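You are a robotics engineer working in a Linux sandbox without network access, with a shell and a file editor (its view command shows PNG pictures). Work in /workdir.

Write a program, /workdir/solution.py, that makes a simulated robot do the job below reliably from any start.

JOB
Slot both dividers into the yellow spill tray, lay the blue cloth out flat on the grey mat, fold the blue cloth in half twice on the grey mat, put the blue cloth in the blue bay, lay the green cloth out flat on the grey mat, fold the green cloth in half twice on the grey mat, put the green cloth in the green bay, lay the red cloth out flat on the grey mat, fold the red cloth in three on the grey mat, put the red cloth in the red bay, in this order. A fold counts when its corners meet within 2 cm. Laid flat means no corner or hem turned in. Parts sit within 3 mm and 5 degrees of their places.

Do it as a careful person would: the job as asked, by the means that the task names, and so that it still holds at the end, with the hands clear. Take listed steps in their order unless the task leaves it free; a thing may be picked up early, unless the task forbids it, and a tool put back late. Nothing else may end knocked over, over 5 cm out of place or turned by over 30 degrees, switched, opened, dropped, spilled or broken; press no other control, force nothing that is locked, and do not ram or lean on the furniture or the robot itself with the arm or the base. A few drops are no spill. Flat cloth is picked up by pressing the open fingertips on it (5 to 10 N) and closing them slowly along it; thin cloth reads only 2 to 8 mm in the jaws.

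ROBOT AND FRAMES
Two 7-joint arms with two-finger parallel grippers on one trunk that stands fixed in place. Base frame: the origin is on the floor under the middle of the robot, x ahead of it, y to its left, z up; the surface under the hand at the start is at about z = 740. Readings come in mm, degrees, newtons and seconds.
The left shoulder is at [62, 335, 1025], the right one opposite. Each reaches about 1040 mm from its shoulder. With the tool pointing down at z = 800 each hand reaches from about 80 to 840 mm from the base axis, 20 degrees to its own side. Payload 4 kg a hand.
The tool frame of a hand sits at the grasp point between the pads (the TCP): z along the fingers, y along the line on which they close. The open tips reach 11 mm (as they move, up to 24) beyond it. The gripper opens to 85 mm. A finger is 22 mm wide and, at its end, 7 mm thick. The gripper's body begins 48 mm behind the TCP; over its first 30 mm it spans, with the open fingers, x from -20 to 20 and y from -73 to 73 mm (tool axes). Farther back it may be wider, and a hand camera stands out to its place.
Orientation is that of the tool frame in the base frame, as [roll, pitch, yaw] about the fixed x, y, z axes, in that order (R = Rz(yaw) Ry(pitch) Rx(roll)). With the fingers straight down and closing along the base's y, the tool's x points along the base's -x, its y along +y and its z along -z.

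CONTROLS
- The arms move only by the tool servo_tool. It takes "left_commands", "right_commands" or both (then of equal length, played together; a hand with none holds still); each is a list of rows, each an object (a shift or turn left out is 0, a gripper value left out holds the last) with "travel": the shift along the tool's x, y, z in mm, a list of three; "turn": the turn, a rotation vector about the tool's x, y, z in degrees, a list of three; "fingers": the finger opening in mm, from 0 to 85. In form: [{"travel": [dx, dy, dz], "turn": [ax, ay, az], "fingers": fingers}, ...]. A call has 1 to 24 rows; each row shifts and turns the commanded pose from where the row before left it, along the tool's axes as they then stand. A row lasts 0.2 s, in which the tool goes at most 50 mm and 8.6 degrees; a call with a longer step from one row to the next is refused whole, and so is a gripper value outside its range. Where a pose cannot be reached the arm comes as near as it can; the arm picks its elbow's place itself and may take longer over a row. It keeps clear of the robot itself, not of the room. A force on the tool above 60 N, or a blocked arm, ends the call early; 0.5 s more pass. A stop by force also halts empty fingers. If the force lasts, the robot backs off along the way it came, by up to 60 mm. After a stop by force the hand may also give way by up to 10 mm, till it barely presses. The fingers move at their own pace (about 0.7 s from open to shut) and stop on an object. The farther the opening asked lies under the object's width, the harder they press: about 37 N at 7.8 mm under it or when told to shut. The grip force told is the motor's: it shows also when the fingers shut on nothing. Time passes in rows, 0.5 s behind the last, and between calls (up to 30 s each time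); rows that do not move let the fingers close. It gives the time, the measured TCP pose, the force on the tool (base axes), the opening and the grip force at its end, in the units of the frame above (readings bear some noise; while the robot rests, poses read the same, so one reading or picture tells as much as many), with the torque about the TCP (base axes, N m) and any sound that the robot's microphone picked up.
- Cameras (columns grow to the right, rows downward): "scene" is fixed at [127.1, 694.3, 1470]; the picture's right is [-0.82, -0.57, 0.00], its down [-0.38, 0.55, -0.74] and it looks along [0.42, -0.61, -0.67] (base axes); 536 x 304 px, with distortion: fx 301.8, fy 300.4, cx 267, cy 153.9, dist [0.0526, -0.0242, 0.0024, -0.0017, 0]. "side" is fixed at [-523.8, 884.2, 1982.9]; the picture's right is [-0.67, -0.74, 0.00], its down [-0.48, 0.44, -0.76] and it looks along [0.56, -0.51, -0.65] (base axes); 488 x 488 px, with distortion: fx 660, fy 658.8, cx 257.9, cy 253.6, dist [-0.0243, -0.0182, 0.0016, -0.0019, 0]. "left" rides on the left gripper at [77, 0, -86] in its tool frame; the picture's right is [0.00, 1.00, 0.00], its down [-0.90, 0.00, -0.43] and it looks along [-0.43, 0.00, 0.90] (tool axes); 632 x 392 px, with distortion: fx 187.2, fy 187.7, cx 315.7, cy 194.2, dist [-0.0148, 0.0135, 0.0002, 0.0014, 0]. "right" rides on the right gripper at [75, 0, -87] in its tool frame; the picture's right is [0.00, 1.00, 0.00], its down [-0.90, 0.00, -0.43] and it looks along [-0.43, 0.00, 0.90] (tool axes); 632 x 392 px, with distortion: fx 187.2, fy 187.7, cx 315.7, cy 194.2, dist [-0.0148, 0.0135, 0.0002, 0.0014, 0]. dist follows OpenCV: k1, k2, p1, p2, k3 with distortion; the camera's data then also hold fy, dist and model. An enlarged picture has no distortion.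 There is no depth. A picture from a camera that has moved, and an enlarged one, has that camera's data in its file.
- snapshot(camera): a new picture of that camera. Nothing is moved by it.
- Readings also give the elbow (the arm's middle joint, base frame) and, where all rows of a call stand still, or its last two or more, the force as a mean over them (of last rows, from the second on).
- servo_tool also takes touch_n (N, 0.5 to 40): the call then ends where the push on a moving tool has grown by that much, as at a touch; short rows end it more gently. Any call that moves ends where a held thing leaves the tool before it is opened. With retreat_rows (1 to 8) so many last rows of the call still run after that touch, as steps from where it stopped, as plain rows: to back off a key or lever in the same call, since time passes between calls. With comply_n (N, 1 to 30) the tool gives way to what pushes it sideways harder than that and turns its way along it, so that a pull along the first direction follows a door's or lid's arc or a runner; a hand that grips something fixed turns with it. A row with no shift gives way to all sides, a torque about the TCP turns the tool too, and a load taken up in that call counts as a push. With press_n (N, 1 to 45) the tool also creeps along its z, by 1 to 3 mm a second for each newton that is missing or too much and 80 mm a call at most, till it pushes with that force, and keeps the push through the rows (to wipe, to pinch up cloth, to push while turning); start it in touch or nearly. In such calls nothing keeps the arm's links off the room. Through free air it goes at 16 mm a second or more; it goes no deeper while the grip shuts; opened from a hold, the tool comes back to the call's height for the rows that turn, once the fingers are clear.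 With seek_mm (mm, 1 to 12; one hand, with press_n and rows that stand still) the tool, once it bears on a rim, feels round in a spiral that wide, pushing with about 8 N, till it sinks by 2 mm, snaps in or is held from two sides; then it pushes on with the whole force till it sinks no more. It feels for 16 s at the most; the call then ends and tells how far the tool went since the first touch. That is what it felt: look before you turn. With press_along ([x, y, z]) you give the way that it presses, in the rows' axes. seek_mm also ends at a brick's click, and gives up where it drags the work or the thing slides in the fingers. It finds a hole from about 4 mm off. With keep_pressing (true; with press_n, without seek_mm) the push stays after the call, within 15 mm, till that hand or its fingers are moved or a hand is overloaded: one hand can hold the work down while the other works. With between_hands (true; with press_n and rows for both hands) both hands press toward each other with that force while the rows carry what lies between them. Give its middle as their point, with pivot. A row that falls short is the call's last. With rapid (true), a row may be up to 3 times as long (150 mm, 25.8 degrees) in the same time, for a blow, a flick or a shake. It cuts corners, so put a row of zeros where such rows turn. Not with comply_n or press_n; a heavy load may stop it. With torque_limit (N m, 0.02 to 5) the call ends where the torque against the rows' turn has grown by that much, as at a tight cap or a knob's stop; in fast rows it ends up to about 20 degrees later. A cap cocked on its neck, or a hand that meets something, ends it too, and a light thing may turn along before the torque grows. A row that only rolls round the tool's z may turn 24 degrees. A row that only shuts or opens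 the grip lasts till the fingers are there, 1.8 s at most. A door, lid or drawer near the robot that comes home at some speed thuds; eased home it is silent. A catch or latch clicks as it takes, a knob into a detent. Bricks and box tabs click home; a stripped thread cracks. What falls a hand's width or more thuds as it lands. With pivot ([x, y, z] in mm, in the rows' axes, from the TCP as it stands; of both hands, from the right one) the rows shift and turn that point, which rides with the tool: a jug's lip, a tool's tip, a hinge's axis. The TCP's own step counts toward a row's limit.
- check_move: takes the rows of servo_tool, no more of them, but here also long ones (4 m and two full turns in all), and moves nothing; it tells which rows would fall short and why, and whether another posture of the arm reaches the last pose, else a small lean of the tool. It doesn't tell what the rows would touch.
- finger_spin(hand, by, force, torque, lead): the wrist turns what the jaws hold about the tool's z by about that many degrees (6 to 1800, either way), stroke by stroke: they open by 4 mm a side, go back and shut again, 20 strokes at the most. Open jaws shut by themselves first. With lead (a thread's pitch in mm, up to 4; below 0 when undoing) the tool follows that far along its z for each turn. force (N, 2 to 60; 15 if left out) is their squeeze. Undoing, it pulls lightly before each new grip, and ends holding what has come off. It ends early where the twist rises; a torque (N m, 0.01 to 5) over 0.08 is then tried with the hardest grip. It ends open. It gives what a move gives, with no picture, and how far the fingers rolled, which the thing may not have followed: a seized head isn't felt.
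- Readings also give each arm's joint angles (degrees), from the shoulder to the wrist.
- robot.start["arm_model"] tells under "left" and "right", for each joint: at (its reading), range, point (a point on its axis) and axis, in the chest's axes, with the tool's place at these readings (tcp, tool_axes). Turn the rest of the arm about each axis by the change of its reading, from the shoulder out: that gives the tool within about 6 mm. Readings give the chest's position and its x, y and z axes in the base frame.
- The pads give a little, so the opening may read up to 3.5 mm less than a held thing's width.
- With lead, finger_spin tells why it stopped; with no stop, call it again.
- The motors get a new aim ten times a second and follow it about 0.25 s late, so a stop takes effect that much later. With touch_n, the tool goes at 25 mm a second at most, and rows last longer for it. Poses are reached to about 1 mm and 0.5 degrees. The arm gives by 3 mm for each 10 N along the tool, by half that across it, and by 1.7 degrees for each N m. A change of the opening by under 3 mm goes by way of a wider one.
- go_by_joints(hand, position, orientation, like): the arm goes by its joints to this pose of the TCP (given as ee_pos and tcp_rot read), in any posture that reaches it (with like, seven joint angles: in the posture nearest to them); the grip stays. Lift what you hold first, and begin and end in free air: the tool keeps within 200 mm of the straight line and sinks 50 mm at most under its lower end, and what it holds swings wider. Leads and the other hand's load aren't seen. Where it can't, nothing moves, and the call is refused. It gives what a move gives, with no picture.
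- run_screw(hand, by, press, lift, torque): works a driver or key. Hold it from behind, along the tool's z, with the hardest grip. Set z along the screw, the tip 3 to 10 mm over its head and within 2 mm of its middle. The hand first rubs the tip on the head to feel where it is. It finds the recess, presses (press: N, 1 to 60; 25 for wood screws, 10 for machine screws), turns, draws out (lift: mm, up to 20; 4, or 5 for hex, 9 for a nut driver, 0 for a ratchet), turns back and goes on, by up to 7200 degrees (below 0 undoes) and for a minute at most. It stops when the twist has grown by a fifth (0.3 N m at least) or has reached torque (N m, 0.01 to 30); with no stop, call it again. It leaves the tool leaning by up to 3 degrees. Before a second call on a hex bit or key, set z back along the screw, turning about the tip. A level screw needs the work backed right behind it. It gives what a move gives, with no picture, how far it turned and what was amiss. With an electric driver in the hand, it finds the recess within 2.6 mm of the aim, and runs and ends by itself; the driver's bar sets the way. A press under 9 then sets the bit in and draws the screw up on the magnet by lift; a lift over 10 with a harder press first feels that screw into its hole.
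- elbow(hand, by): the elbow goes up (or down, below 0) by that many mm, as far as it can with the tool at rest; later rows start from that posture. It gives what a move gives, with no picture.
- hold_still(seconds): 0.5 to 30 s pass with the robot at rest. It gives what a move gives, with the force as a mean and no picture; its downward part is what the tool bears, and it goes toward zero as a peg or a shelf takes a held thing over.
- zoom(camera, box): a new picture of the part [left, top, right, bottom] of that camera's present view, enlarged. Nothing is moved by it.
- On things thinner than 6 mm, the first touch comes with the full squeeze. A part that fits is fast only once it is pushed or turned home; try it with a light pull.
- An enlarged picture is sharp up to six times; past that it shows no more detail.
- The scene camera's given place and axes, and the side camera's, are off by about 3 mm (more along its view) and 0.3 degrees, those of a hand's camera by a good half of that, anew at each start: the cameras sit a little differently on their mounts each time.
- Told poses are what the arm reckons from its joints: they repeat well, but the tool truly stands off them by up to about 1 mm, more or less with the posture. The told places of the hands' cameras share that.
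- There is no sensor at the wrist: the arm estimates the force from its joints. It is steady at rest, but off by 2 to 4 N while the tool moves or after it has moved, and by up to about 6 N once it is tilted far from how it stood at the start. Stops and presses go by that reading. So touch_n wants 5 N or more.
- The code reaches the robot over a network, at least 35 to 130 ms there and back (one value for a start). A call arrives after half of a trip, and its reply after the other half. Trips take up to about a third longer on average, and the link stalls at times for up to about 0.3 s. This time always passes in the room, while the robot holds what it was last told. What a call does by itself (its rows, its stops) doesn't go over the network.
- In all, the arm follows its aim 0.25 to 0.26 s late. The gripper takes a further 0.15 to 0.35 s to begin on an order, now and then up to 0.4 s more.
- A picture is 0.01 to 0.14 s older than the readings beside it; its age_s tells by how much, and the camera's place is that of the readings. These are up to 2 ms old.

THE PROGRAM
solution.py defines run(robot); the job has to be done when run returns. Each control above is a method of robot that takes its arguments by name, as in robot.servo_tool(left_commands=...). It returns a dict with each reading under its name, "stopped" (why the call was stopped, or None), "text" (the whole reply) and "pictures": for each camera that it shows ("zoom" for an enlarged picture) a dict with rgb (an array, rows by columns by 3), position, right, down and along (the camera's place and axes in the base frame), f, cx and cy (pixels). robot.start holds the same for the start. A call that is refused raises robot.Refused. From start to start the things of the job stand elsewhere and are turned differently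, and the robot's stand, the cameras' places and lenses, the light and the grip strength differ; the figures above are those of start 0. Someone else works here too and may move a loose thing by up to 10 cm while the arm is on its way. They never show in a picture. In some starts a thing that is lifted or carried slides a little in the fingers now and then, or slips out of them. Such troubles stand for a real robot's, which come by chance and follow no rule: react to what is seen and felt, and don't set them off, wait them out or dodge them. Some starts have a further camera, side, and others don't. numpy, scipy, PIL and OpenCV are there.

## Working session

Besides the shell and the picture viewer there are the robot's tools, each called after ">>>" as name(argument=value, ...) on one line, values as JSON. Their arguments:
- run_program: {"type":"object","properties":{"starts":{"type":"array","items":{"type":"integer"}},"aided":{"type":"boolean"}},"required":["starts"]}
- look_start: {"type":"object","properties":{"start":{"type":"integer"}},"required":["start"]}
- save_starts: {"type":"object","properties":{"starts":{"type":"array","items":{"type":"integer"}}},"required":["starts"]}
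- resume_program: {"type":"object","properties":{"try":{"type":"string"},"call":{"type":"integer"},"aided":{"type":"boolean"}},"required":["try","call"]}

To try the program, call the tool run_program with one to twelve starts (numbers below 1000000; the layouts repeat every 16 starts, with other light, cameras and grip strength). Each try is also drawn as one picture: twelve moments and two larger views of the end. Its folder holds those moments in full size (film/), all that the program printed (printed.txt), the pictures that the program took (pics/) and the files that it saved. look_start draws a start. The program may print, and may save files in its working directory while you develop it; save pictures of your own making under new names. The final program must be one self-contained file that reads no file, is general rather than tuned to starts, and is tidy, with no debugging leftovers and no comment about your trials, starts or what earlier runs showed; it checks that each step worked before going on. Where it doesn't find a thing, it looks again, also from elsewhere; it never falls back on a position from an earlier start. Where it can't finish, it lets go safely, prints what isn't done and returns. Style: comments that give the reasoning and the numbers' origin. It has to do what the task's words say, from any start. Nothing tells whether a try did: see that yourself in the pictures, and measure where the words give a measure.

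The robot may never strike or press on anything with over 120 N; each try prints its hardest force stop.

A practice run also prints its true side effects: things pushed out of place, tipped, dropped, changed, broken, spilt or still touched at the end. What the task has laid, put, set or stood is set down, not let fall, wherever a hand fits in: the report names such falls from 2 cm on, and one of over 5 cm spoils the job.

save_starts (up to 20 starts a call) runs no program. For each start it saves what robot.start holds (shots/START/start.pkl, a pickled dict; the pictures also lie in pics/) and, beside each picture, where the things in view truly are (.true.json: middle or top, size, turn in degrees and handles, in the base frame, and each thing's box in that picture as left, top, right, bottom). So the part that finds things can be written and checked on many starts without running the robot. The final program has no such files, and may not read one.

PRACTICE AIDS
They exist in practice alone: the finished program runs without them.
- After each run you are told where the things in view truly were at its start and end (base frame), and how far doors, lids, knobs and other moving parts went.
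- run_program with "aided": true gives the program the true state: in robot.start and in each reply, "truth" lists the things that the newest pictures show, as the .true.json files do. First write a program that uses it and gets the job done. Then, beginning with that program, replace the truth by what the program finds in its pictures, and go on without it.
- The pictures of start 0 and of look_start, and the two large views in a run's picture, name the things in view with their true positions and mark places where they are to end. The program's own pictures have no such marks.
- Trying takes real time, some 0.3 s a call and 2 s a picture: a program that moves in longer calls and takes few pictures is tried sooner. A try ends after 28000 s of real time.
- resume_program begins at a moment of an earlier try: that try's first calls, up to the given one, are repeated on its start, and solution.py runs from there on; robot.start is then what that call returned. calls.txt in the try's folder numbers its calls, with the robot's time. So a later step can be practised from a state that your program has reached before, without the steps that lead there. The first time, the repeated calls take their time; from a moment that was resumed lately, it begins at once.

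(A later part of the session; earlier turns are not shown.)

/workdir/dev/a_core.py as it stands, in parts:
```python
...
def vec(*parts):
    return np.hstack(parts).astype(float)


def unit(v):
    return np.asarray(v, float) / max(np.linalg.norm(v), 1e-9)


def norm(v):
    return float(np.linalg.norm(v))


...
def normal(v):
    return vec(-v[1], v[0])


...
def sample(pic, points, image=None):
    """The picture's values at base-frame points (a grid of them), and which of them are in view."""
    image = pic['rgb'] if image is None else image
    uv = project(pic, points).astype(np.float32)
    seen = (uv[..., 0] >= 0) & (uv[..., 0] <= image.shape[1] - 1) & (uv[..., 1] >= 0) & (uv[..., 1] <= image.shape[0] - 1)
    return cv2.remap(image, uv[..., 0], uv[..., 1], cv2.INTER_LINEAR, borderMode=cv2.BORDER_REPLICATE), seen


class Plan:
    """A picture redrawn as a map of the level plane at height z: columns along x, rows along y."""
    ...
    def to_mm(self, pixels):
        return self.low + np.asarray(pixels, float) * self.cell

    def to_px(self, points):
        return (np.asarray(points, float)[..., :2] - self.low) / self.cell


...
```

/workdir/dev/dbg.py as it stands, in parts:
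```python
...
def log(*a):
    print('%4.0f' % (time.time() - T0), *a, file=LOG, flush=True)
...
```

View /tmp/m.png

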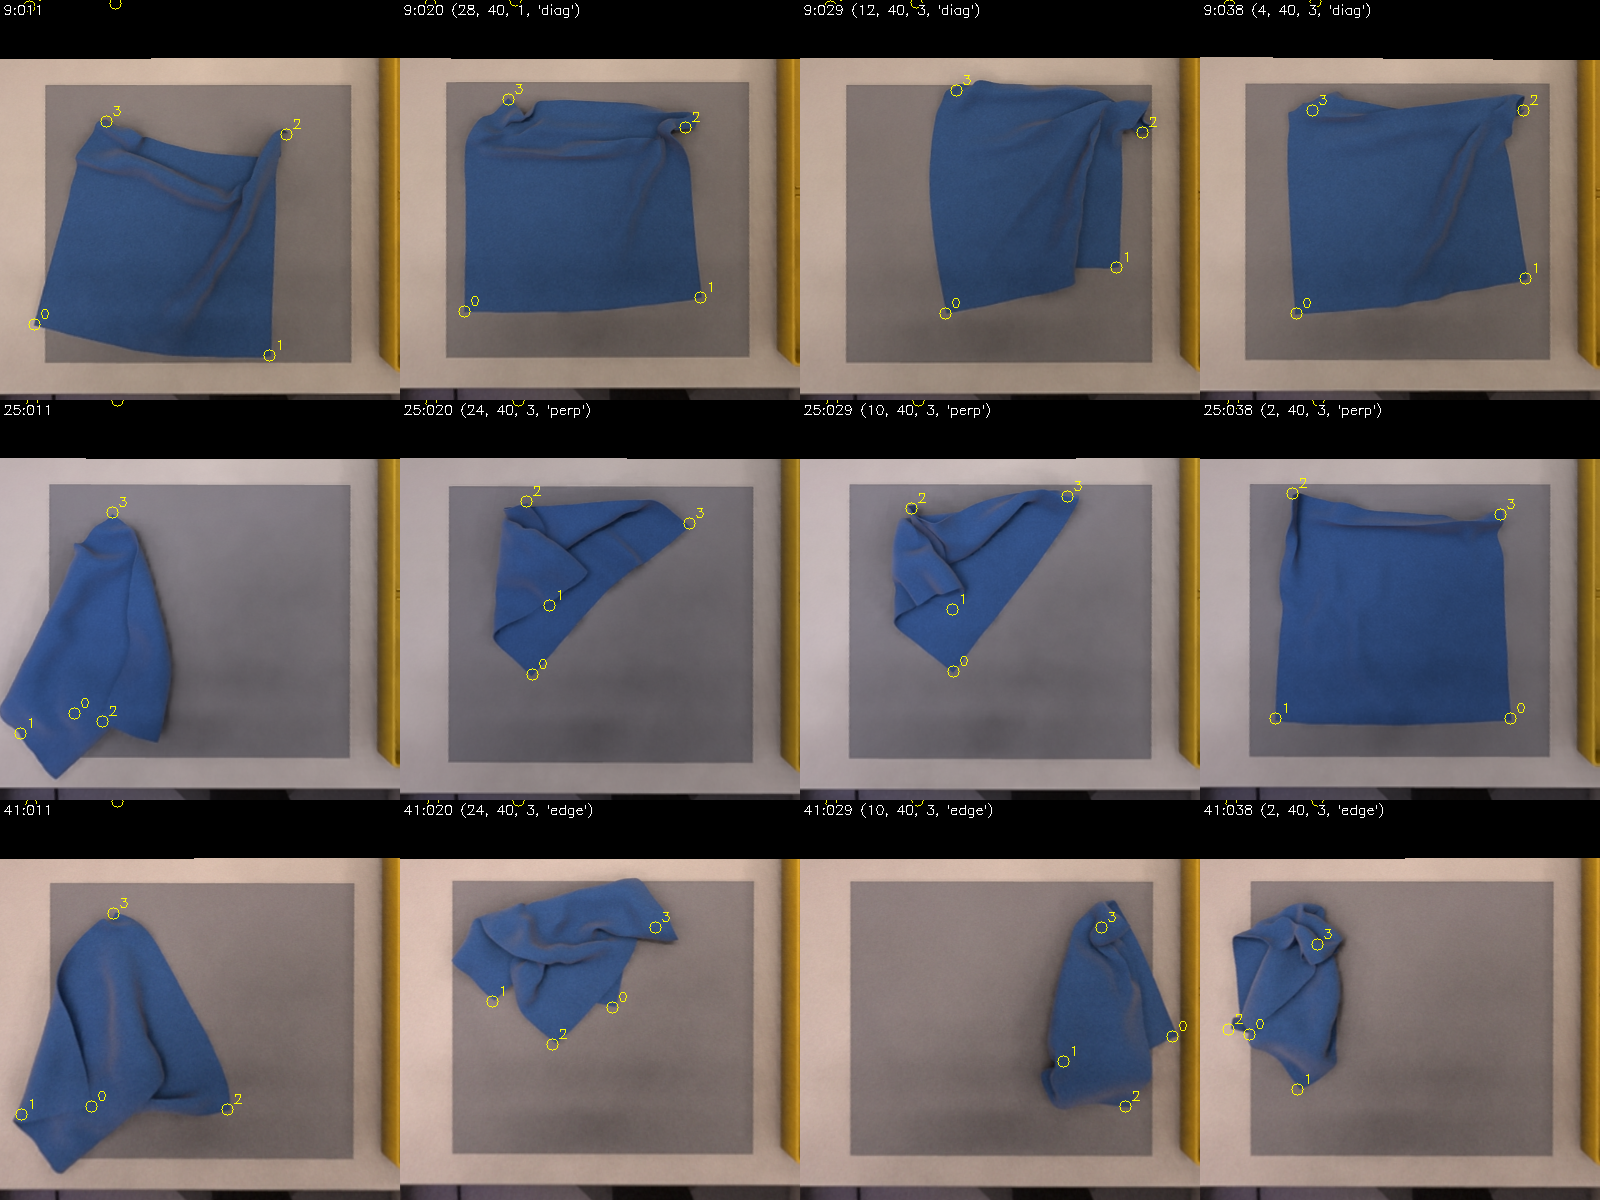

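```bash
cd /workdir
cat > dev/b_cloth_see.py <<'E'


# ---------------------------------------------------------------- seeing cloth

def tints(rgb):
    """Log colour ratios red/green and blue/green, with the cast of the white and grey surfaces taken out."""
    logs = np.log(cv2.GaussianBlur(rgb.astype(np.float32), (0, 0), 0.7) + 6)
    ratios = np.stack([logs[..., 0] - logs[..., 1], logs[..., 2] - logs[..., 1]], -1)
    plain = (np.abs(ratios) < 0.3).all(-1) & (rgb[..., 1] > 60) & (rgb.max(-1) < 250)
    return ratios - (np.median(ratios[plain], axis=0) if plain.sum() > 100 else 0)


def colour_strength(rgb, colour):
    """How strongly each pixel shows the colour: near 0 on table and mat, near 1 on the thing."""
    red, blue = np.moveaxis(tints(rgb), -1, 0)
    if colour == 'blue':
        return np.minimum((blue - red) / 1.1, np.minimum(-red / 0.45, blue / 0.25))
    if colour == 'green':
        return np.minimum(-red / 0.6, -blue / 0.35)
    if colour == 'red':
        return np.minimum(red / 0.85, (red + 2 * blue) / 0.6)
    return np.minimum(-blue / 0.8, (red + 0.3) / 0.3) * (red < -blue)


def resample(points, spacing):
    closed = np.vstack([points, points[:1]])
    run = vec(0, np.cumsum(np.linalg.norm(np.diff(closed, axis=0), axis=1)))
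    at = np.linspace(0, run[-1], max(int(run[-1] / spacing), 8), endpoint=False)
    return np.stack([np.interp(at, run, closed[:, k]) for k in (0, 1)], -1)


def fit_line(points):
    """Middle, direction (first point to last) and greatest deviation of the best line."""
    middle = points.mean(0)
    direction = np.linalg.svd(points - middle, full_matrices=False)[2][0]
    direction = direction * np.sign(direction @ (points[-1] - points[0]) + 1e-9)
    return middle, direction, np.abs((points - middle) @ normal(direction)).max()


def crossing(p, u, q, v):
    return p + u * ((q - p) @ normal(v)) / (u @ normal(v) + 1e-12)


class Shape:
    """A cloth's outline on the table: points 1 mm apart, counter-clockwise seen from above."""

    def __init__(self, plan, mask):
        self.plan, self.mask = plan, mask
        contour = max(cv2.findContours(mask.astype(np.uint8), cv2.RETR_EXTERNAL, cv2.CHAIN_APPROX_NONE)[0], key=len)
        points = ndimage.gaussian_filter1d(plan.to_mm(contour[:, 0]), 1.2, axis=0, mode='wrap')
        area = cv2.contourArea(points.astype(np.float32), True)
        self.outline = resample(points if area > 0 else points[::-1], 1.)
        self.area = abs(area)
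        self.centre = plan.xy[mask].mean(0)

    def stretch(self, index, start, end):
        return self.outline[np.arange(index + start, index + end, np.sign(end - start)) % len(self.outline)]

    def shadow(self, index, start, end):
        """How much darker the ground is just beside this stretch of outline than 12 to 16 mm farther out.
        A single layer lying flat casts next to no shadow; a fold stands some mm high and does."""
        points = self.stretch(index, min(start, end), max(start, end))
        out = -normal(fit_line(points)[1])
        grid = points[:, None] + vec(2.5, 3.5, 4.5, 14, 16, 18)[:, None] * out
        grey = sample(self.plan.pic, np.dstack([grid, np.full(grid.shape[:2], self.plan.z)]))[0].astype(float).sum(-1)
        return float(np.median(1 - grey[:, :3].mean(1) / grey[:, 3:].mean(1)))

    def straight_run(self, index, way, slack=3.5):
        """How far (mm) the outline runs straight from this point, forward (1) or backward (-1)."""
        length = 12
        while length < len(self.outline) // 2:
            points = self.stretch(index, 3 * way, (length + 4) * way)
            if np.abs((points - points[0]) @ normal(unit(points[-1] - points[0]))).max() > slack + 0.015 * length:
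                break
            length += 4
        return length

    def corners(self):
        """The outline's convex corners, with what tells the cloth's own corners from those of folds."""
        def bend(span):
            before, after = self.outline - np.roll(self.outline, span, 0), np.roll(self.outline, -span, 0) - self.outline
            return np.degrees(np.arctan2(before[:, 0] * after[:, 1] - before[:, 1] * after[:, 0], (before * after).sum(1)))
        turning = bend(8) + bend(4)
        found = []
        for i in np.flatnonzero((turning == ndimage.maximum_filter1d(turning, 21, mode='wrap')) & (bend(8) > 28)):
            (p, u, rough_u), (q, v, rough_v) = fit_line(self.stretch(i, -3, -22)), fit_line(self.stretch(i, 3, 22))
            tip = crossing(p, u, q, v)
            if norm(tip - self.outline[i]) > 12:
                tip = self.outline[i]
            found.append(dict(index=i, tip=tip, sides={-1: u, 1: v}, angle=np.degrees(np.arccos(np.clip(u @ v, -1, 1))),
                              blunt=np.linalg.norm(self.stretch(i, -6, 7) - tip, axis=1).min(), rough=max(rough_u, rough_v),
                              runs={w: self.straight_run(i, w) for w in (-1, 1)},
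                              shadows={w: self.shadow(i, 5 * w, 30 * w) for w in (-1, 1)}))
        return found


def find_cloth(pic, colour, low, high, z, keep_out=None):
    """The largest patch of the colour within the bounds, or None. keep_out masks places by their xy."""
    plan = Plan(pic, low, high, z, 0.5)
    strength = sample(pic, np.dstack([plan.xy, np.full(plan.seen.shape, z)]), colour_strength(pic['rgb'], colour))[0]
    mask = (strength > 0.42) & plan.seen
    if keep_out is not None:
        mask &= ~keep_out(plan.xy)
    mask = cv2.morphologyEx(mask.astype(np.uint8), cv2.MORPH_CLOSE, np.ones((5, 5)))
    labels, count = ndimage.label(ndimage.binary_fill_holes(mask))
    if not count:
        return None
    sizes = np.bincount(labels.ravel())[1:] * plan.cell ** 2
    # Even a tight heap covers a tenth of the cloth's area.
    return Shape(plan, labels == sizes.argmax() + 1) if sizes.max() > 3000 else None
E
cat > dev/data.py <<'E'
import pickle,glob,os,re
exec(open('/workdir/dev/a_core.py').read()); exec(open('/workdir/dev/b_cloth_see.py').read())
def samples(extra=()):
    for s in (0,1,2,5,9,13):
        D=pickle.load(open(f'/workdir/runs/004_start{s}/data.pkl','rb'))
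        for c in ('blue','green','red'): yield f'4/{s}{c}',D[c],c,D['T'][c+' cloth']
    for f in sorted(glob.glob('/workdir/runs/00[568]_*/p*.pkl'))+[f for e in extra for f in sorted(glob.glob(e))]:
        D=pickle.load(open(f,'rb')); p=D['pic']
        if 'dist' in p or not D['truth']: continue
        ray=p['along']+p['right']*(316-p['cx'])/p['f']+p['down']*(196-p['cy'])/p['f']; c=p['position']+ray*(741-p['position'][2])/ray[2]
        ts=[t for t in D['truth'] if 'own_corners' in t]
        if not ts: continue
        t=min(ts,key=lambda t:norm(vec(t['centre'])-c))
        if norm(vec(t['centre'])-c)<150: yield '/'.join(re.findall(r'\d+',f)),p,t['name'].split()[0],t
E
cat > /tmp/c.py <<'E'
exec(open('/workdir/dev/data.py').read())
rows=[];ims=[]
for name,p,c,t in samples():
    ctr=vec(t['centre'])[:2]
    sh=find_cloth(p,c,ctr-210,ctr+210,742)
    if sh is None: print('none',name); continue
    st=colour_strength(p['rgb'],c); 
    K=np.array(t['own_corners'],float); Kp=(p['position']+(K-p['position'])*((742-p['position'][2])/(K[:,2]-p['position'][2]))[:,None])[:,:2]
    im=sh.plan.rgb[...,::-1].copy()
    cv2.polylines(im,[sh.plan.to_px(sh.outline).astype(np.int32)],True,(255,255,255),1)
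    for k in sh.corners():
        d=np.linalg.norm(Kp-k['tip'],axis=1); tr=d.min()<6
        rows.append((tr,K[d.argmin(),2],k['angle'],k['blunt'],k['rough'],min(k['runs'].values()),max(k['runs'].values()),min(k['shadows'].values()),max(k['shadows'].values()),d.min()))
        cv2.circle(im,tuple(sh.plan.to_px(k['tip']).astype(int)),12,(0,255,255) if tr else (255,0,255),3)
    ims.append(cv2.resize(im,(235,235),interpolation=cv2.INTER_AREA))
R=np.array(rows,float); print(len(ims),len(R),R[:,0].sum(), np.median(R[R[:,0]>0,-1]))
np.save('/tmp/R.npy',R)
while len(ims)%8: ims.append(ims[0]*0)
cv2.imwrite('/tmp/m.png',np.vstack([np.hstack(ims[i:i+8]) for i in range(0,min(len(ims),40),8)]))
W=np.full((500,1500,3),255,np.uint8)
for j,(col,mx) in enumerate(((3,6),(8,0.3),(5,200))):
    for r in R:
        cv2.circle(W,(int(j*500+r[2]/180*480),int(490-np.clip(r[col]/mx,-.02,1)*470)),3,((0,160,0) if r[1]<747 else (255,0,0)) if r[0] else (0,0,255),-1)
    cv2.line(W,(j*500+240,0),(j*500+240,500),(150,150,150),1)
cv2.imwrite('/tmp/m2.png',W)
E
time python3 /tmp/c.py
```

```text
53 363 89.0 2.0173643612146708
real	0m11.466s
user	0m10.363s
sys	0m1.451s
```

View /tmp/m.png

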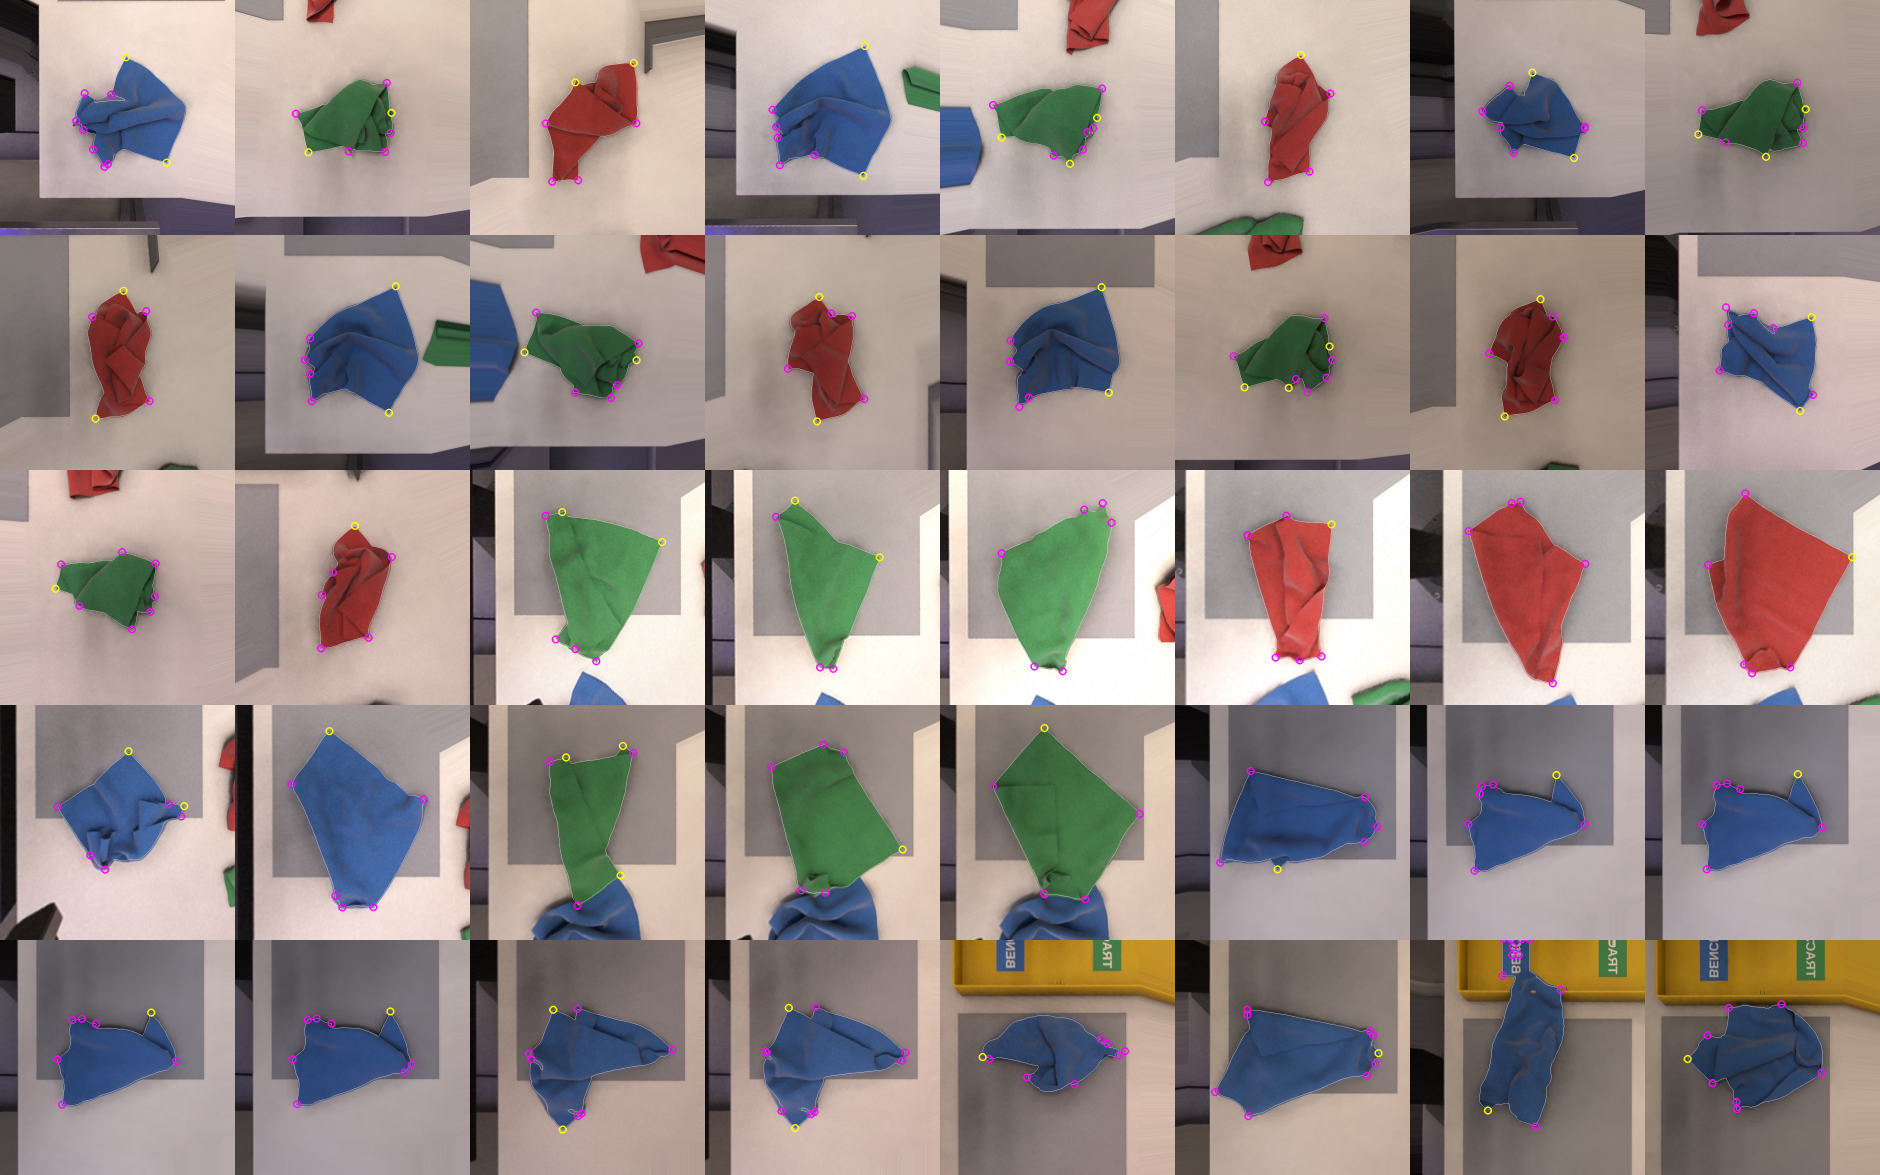

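View /tmp/m2.png

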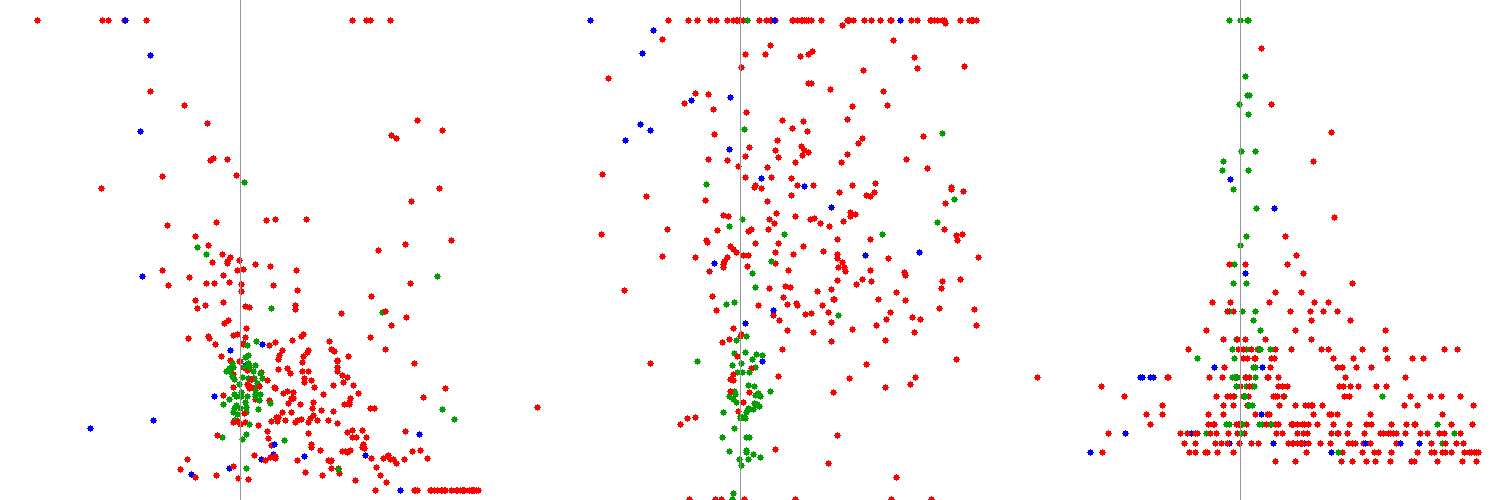

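```bash
cd /workdir; ls; ls dev runs; cat dev/a_core.py
```

```text
dev
pics
runs
shots
solution.py
start0
dev:
a_core.py
b_cloth_see.py
base.py
data.py
dbg.py
kin.py
mont.py
show.py
x1.py
x2.py
x3.py
xlib.py
zs.sh

runs:
002_start0
003_start0
004_start0
004_start1
004_start13
004_start2
004_start5
004_start9
005_start0
005_start1
005_start2
005_start4
005_start9
006_start25
006_start41
006_start9
007_start1
007_start17
008_start25
008_start41
008_start9
import numpy as np
import cv2
from scipy import ndimage, optimize
from scipy.spatial.transform import Rotation

HANDS = ('left', 'right')
UP = np.array([0., 0., 1.])


class Trouble(Exception):
    """A step has failed; the text tells which."""


# ---------------------------------------------------------------- geometry

def vec(*parts):
    return np.hstack(parts).astype(float)


def unit(v):
    return np.asarray(v, float) / max(np.linalg.norm(v), 1e-9)


def norm(v):
    return float(np.linalg.norm(v))


def heading(v):
    return float(np.degrees(np.arctan2(v[1], v[0])))


def along(degrees):
    return vec(np.cos(np.radians(degrees)), np.sin(np.radians(degrees)))


def normal(v):
    return vec(-v[1], v[0])


def wrap(degrees, period=360.):
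    return (degrees + period / 2) % period - period / 2


def turn_about(axis, degrees):
    return Rotation.from_rotvec(unit(axis) * np.radians(degrees)).as_matrix()


def tipped(lean, toward):
    """The turn that tips downward fingers by `lean` degrees toward the heading `toward`."""
    return turn_about(vec(-normal(along(toward)), 0), lean)


def hand_down(camera_side, lean=0., toward=0.):
    """Fingers down, with the hand camera (the tool's x) on the side of the given heading."""
    return tipped(lean, toward) @ turn_about(UP, camera_side) @ np.diag([1., -1., -1.])


def ring(centre, radius, z):
    return np.array([vec(centre[:2] + radius * along(a), z) for a in range(0, 360, 15)])


# ---------------------------------------------------------------- cameras

def project(pic, points):
    """Pixels of base-frame points; points behind the camera land far outside the picture."""
    d = np.asarray(points, float) - pic['position']
    depth = np.maximum(d @ pic['along'], 1e-3)
    x, y = np.clip(d @ pic['right'] / depth, -3, 3), np.clip(d @ pic['down'] / depth, -3, 3)
    if pic.get('dist') is not None:
        k1, k2, p1, p2, k3 = pic['dist']
        r2 = x * x + y * y
        gain = 1 + np.minimum(r2, 4) * (k1 + np.minimum(r2, 4) * (k2 + np.minimum(r2, 4) * k3))
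        x, y = (x * gain + 2 * p1 * x * y + p2 * (r2 + 2 * x * x),
                y * gain + p1 * (r2 + 2 * y * y) + 2 * p2 * x * y)
    return np.stack([pic['f'] * x + pic['cx'], pic.get('fy', pic['f']) * y + pic['cy']], -1)


def sample(pic, points, image=None):
    """The picture's values at base-frame points (a grid of them), and which of them are in view."""
    image = pic['rgb'] if image is None else image
    uv = project(pic, points).astype(np.float32)
    seen = (uv[..., 0] >= 0) & (uv[..., 0] <= image.shape[1] - 1) & (uv[..., 1] >= 0) & (uv[..., 1] <= image.shape[0] - 1)
    return cv2.remap(image, uv[..., 0], uv[..., 1], cv2.INTER_LINEAR, borderMode=cv2.BORDER_REPLICATE), seen


class Plan:
    """A picture redrawn as a map of the level plane at height z: columns along x, rows along y."""

    def __init__(self, pic, low, high, z, cell):
        self.pic, self.low, self.z, self.cell = pic, vec(low), z, cell
        x, y = np.meshgrid(np.arange(low[0], high[0], cell), np.arange(low[1], high[1], cell))
        self.xy = np.stack([x, y], -1)
        self.rgb, self.seen = sample(pic, np.dstack([x, y, np.full_like(x, z)]))

    def to_mm(self, pixels):
        return self.low + np.asarray(pixels, float) * self.cell

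    def to_px(self, points):
        return (np.asarray(points, float)[..., :2] - self.low) / self.cell


# ---------------------------------------------------------------- arms

class Chain:
    """The arm model of robot.start, to choose poses that the arm reaches with its elbow up."""

    def __init__(self, start, hand):
        model = start['arm_model'][hand]
        chest, axes = vec(start['chest position']), np.array(start['chest axes']).T
        self.at = vec(model['at'])
        self.points = np.array(model['point']) @ axes.T + chest
        self.axes = np.array([unit(axes @ a) for a in model['axis']])
        self.tcp, self.rot = axes @ model['tcp'] + chest, axes @ np.array(model['tool_axes']).T
        self.shoulder = self.points[0][:2]

    def forward(self, joints):
        turns = Rotation.from_rotvec(self.axes * np.radians(joints - self.at)[:, None]).as_matrix()
        rot, shift, points, axes = np.eye(3), np.zeros(3), [], []
        for point, axis, turn in zip(self.points, self.axes, turns):
            points.append(rot @ point + shift)
            axes.append(rot @ axis)
            shift = shift + rot @ (point - turn @ point)
            rot = rot @ turn
        return rot @ self.tcp + shift, rot @ self.rot, np.array(points), np.array(axes)

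    def solve(self, pos, rot):
        """Joint angles with the upper arm unrolled (elbow straight up), or None if out of easy reach."""
        joints = vec(0, 30, 0, 80, 0, 70, 0)
        for _ in range(50):
            at, turned, points, axes = self.forward(joints)
            error = vec(pos - at, 200 * Rotation.from_matrix(rot @ turned.T).as_rotvec())
            if norm(error) < 0.5:
                joints = wrap(joints)
                # Some ten degrees inside the ranges, and 20 from a stretched elbow.
                easy = 20 < joints[3] < 138 and abs(joints[4]) < 150 and abs(joints[5]) < 110 and abs(joints[6]) < 155
                return joints if easy else None
            jacobian = np.vstack([np.cross(axes, at - points).T, 200 * axes.T])
            jacobian[:, 2] = 0
            step = jacobian.T @ np.linalg.solve(jacobian @ jacobian.T + 25 * np.eye(6), error)
            joints = joints + np.degrees(step * min(1, 0.4 / max(np.abs(step).max(), 1e-9)))
        return None


class Rig:
    """The robot, moved by poses in the base frame."""

    def __init__(self, robot):
        self.robot, self.reply = robot, robot.start
        self.chain = {h: Chain(robot.start, h) for h in HANDS}
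        self.mount = {}
        for h in HANDS:
            pic, rot = robot.start['pictures'][h], self.rot(h)
            self.mount[h] = dict(pic, position=rot.T @ (pic['position'] - self.pos(h)),
                                 **{k: rot.T @ pic[k] for k in ('right', 'down', 'along')})

    def call(self, control, **arguments):
        reply = getattr(self.robot, control)(**arguments)
        if 'left_ee_pos' in reply:
            self.reply = reply
        return reply

    def pos(self, hand):
        return vec(self.reply[hand + '_ee_pos'])

    def rot(self, hand):
        return Rotation.from_euler('xyz', self.reply[hand + '_tcp_rot'], degrees=True).as_matrix()

    def gap(self, hand):
        return self.reply[hand + '_finger_gap']

    def force(self, hand):
        return vec(self.reply[hand + '_contact_force'])

    def outward(self, hand, point):
        """Heading from the shoulder to the point. With the camera on that side the wrist roll is mid-range."""
        return heading(point[:2] - self.chain[hand].shoulder)

    def reaches(self, hand, pos, rot):
        return self.chain[hand].solve(pos, rot) is not None

    def reset_posture(self, hand, pos, rot):
        self.call('go_by_joints', hand=hand, position=pos.tolist(), like=self.chain[hand].solve(pos, rot).tolist(),
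                  orientation=Rotation.from_matrix(rot).as_euler('xyz', degrees=True).tolist())

    def _tilt_and_spin(self, hand, pos, rot):
        """An orientation as a tilt of the fingers and a spin about the vertical. The spin is counted
        round the middle of the wrist's range, so that a turn never passes the wrist's end stop."""
        axis = np.cross(-UP, rot[:, 2])
        tilt = unit(axis) * np.arctan2(norm(axis), -rot[2, 2])
        spin = heading(Rotation.from_rotvec(-tilt).apply(rot[:, 0]))
        middle = self.outward(hand, pos - 300 * rot[:, 2])
        return vec(tilt, middle + wrap(spin - middle))

    def move(self, ways, step=48., fingers=None, **options):
        """Move one hand or both together through lists of poses (position, orientation; None keeps
        it), at most `step` mm a row. Returns why the move was stopped, or None."""
        ways = {h: w if isinstance(w, list) else [w] for h, w in ways.items()}
        states = {h: [vec(self.pos(h), self._tilt_and_spin(h, self.pos(h), self.rot(h)))] for h in ways}
        for k in range(max(len(w) for w in ways.values())):
            goals, count = {}, 1
            for h, way in ways.items():
                pos, rot = way[min(k, len(way) - 1)]
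                last = states[h][-1]
                goals[h] = vec(last[:3] if pos is None else pos,
                               last[3:] if rot is None else self._tilt_and_spin(h, last[:3] if pos is None else pos, rot))
                change = goals[h] - last
                # A row may turn 8.6 degrees.
                turn = np.hypot(np.degrees(norm(change[3:6])), change[6])
                count = max(count, int(np.ceil(norm(change[:3]) / step - 1e-6)), int(np.ceil(turn / 8.)))
            for h in ways:
                states[h] += list(np.linspace(states[h][-1], goals[h], count + 1)[1:])
        rows = {}
        for h, track in states.items():
            rots = [Rotation.from_rotvec(s[3:6]).as_matrix() @ hand_down(s[6]) for s in track]
            rows[h] = [{'travel': (r0.T @ (s1 - s0)[:3]).tolist(),
                        'turn': Rotation.from_matrix(r0.T @ r1).as_rotvec(degrees=True).tolist()}
                       for s0, s1, r0, r1 in zip(track, track[1:], rots, rots[1:])]
            opening = fingers.get(h) if isinstance(fingers, dict) else fingers
            if opening is not None:
                rows[h][0]['fingers'] = float(opening)
        return self.play(rows, **options)

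    def play(self, rows, **options):
        for first in range(0, len(next(iter(rows.values()))), 24):
            self.call('servo_tool', **{h + '_commands': r[first:first + 24] for h, r in rows.items()}, **options)
            if self.reply['stopped']:
                return self.reply['stopped']
        return None

    def set_fingers(self, hands, *openings, **options):
        return self.play({h: [{'fingers': float(w)} for w in openings] for h in hands}, **options)

    def camera(self, hand, pos=None, rot=None):
        """The hand camera's data with the tool at the given pose, or as it stands."""
        pos, rot = (self.pos(hand), self.rot(hand)) if pos is None else (pos, rot)
        mount = self.mount[hand]
        return dict(mount, position=pos + rot @ mount['position'], **{k: rot @ mount[k] for k in ('right', 'down', 'along')})

    def snapshot(self, camera):
        return self.call('snapshot', camera=camera)['pictures'][camera]

    def close_up(self, hand, points):
        """An enlarged picture of the hand's camera that takes in the points."""
        cam = self.camera(hand)
        size = vec(cam['rgb'].shape[1::-1])
        uv = project(cam, points)
        # An enlargement is sharp up to six times.
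        half = np.minimum(np.maximum(np.ptp(uv, axis=0), size / 6), size) / 2
        middle = np.clip((uv.min(0) + uv.max(0)) / 2, half, size - half)
        box = np.round(vec(middle - half, middle + half)).astype(int).tolist()
        return self.call('zoom', camera=hand, box=box)['pictures']['zoom']

    def view_pose(self, hand, point, distance, camera_side=None):
        """A pose that shows the point clear of the fingers, as nearly from above as the reach allows."""
        out = self.outward(hand, point)
        for lean in (0, 8, 16, 24, 32, 40, 48):
            rot = hand_down(out if camera_side is None else camera_side, lean, out)
            # The part of the picture above the fingers has its middle 4 degrees off the tool's z.
            pos = point - rot @ (distance * unit([-0.07, 0, 1]) + self.mount[hand]['position'])
            if self.reaches(hand, pos, rot):
                return pos, rot
        raise Trouble('no view of a thing at %s' % np.round(point))
```

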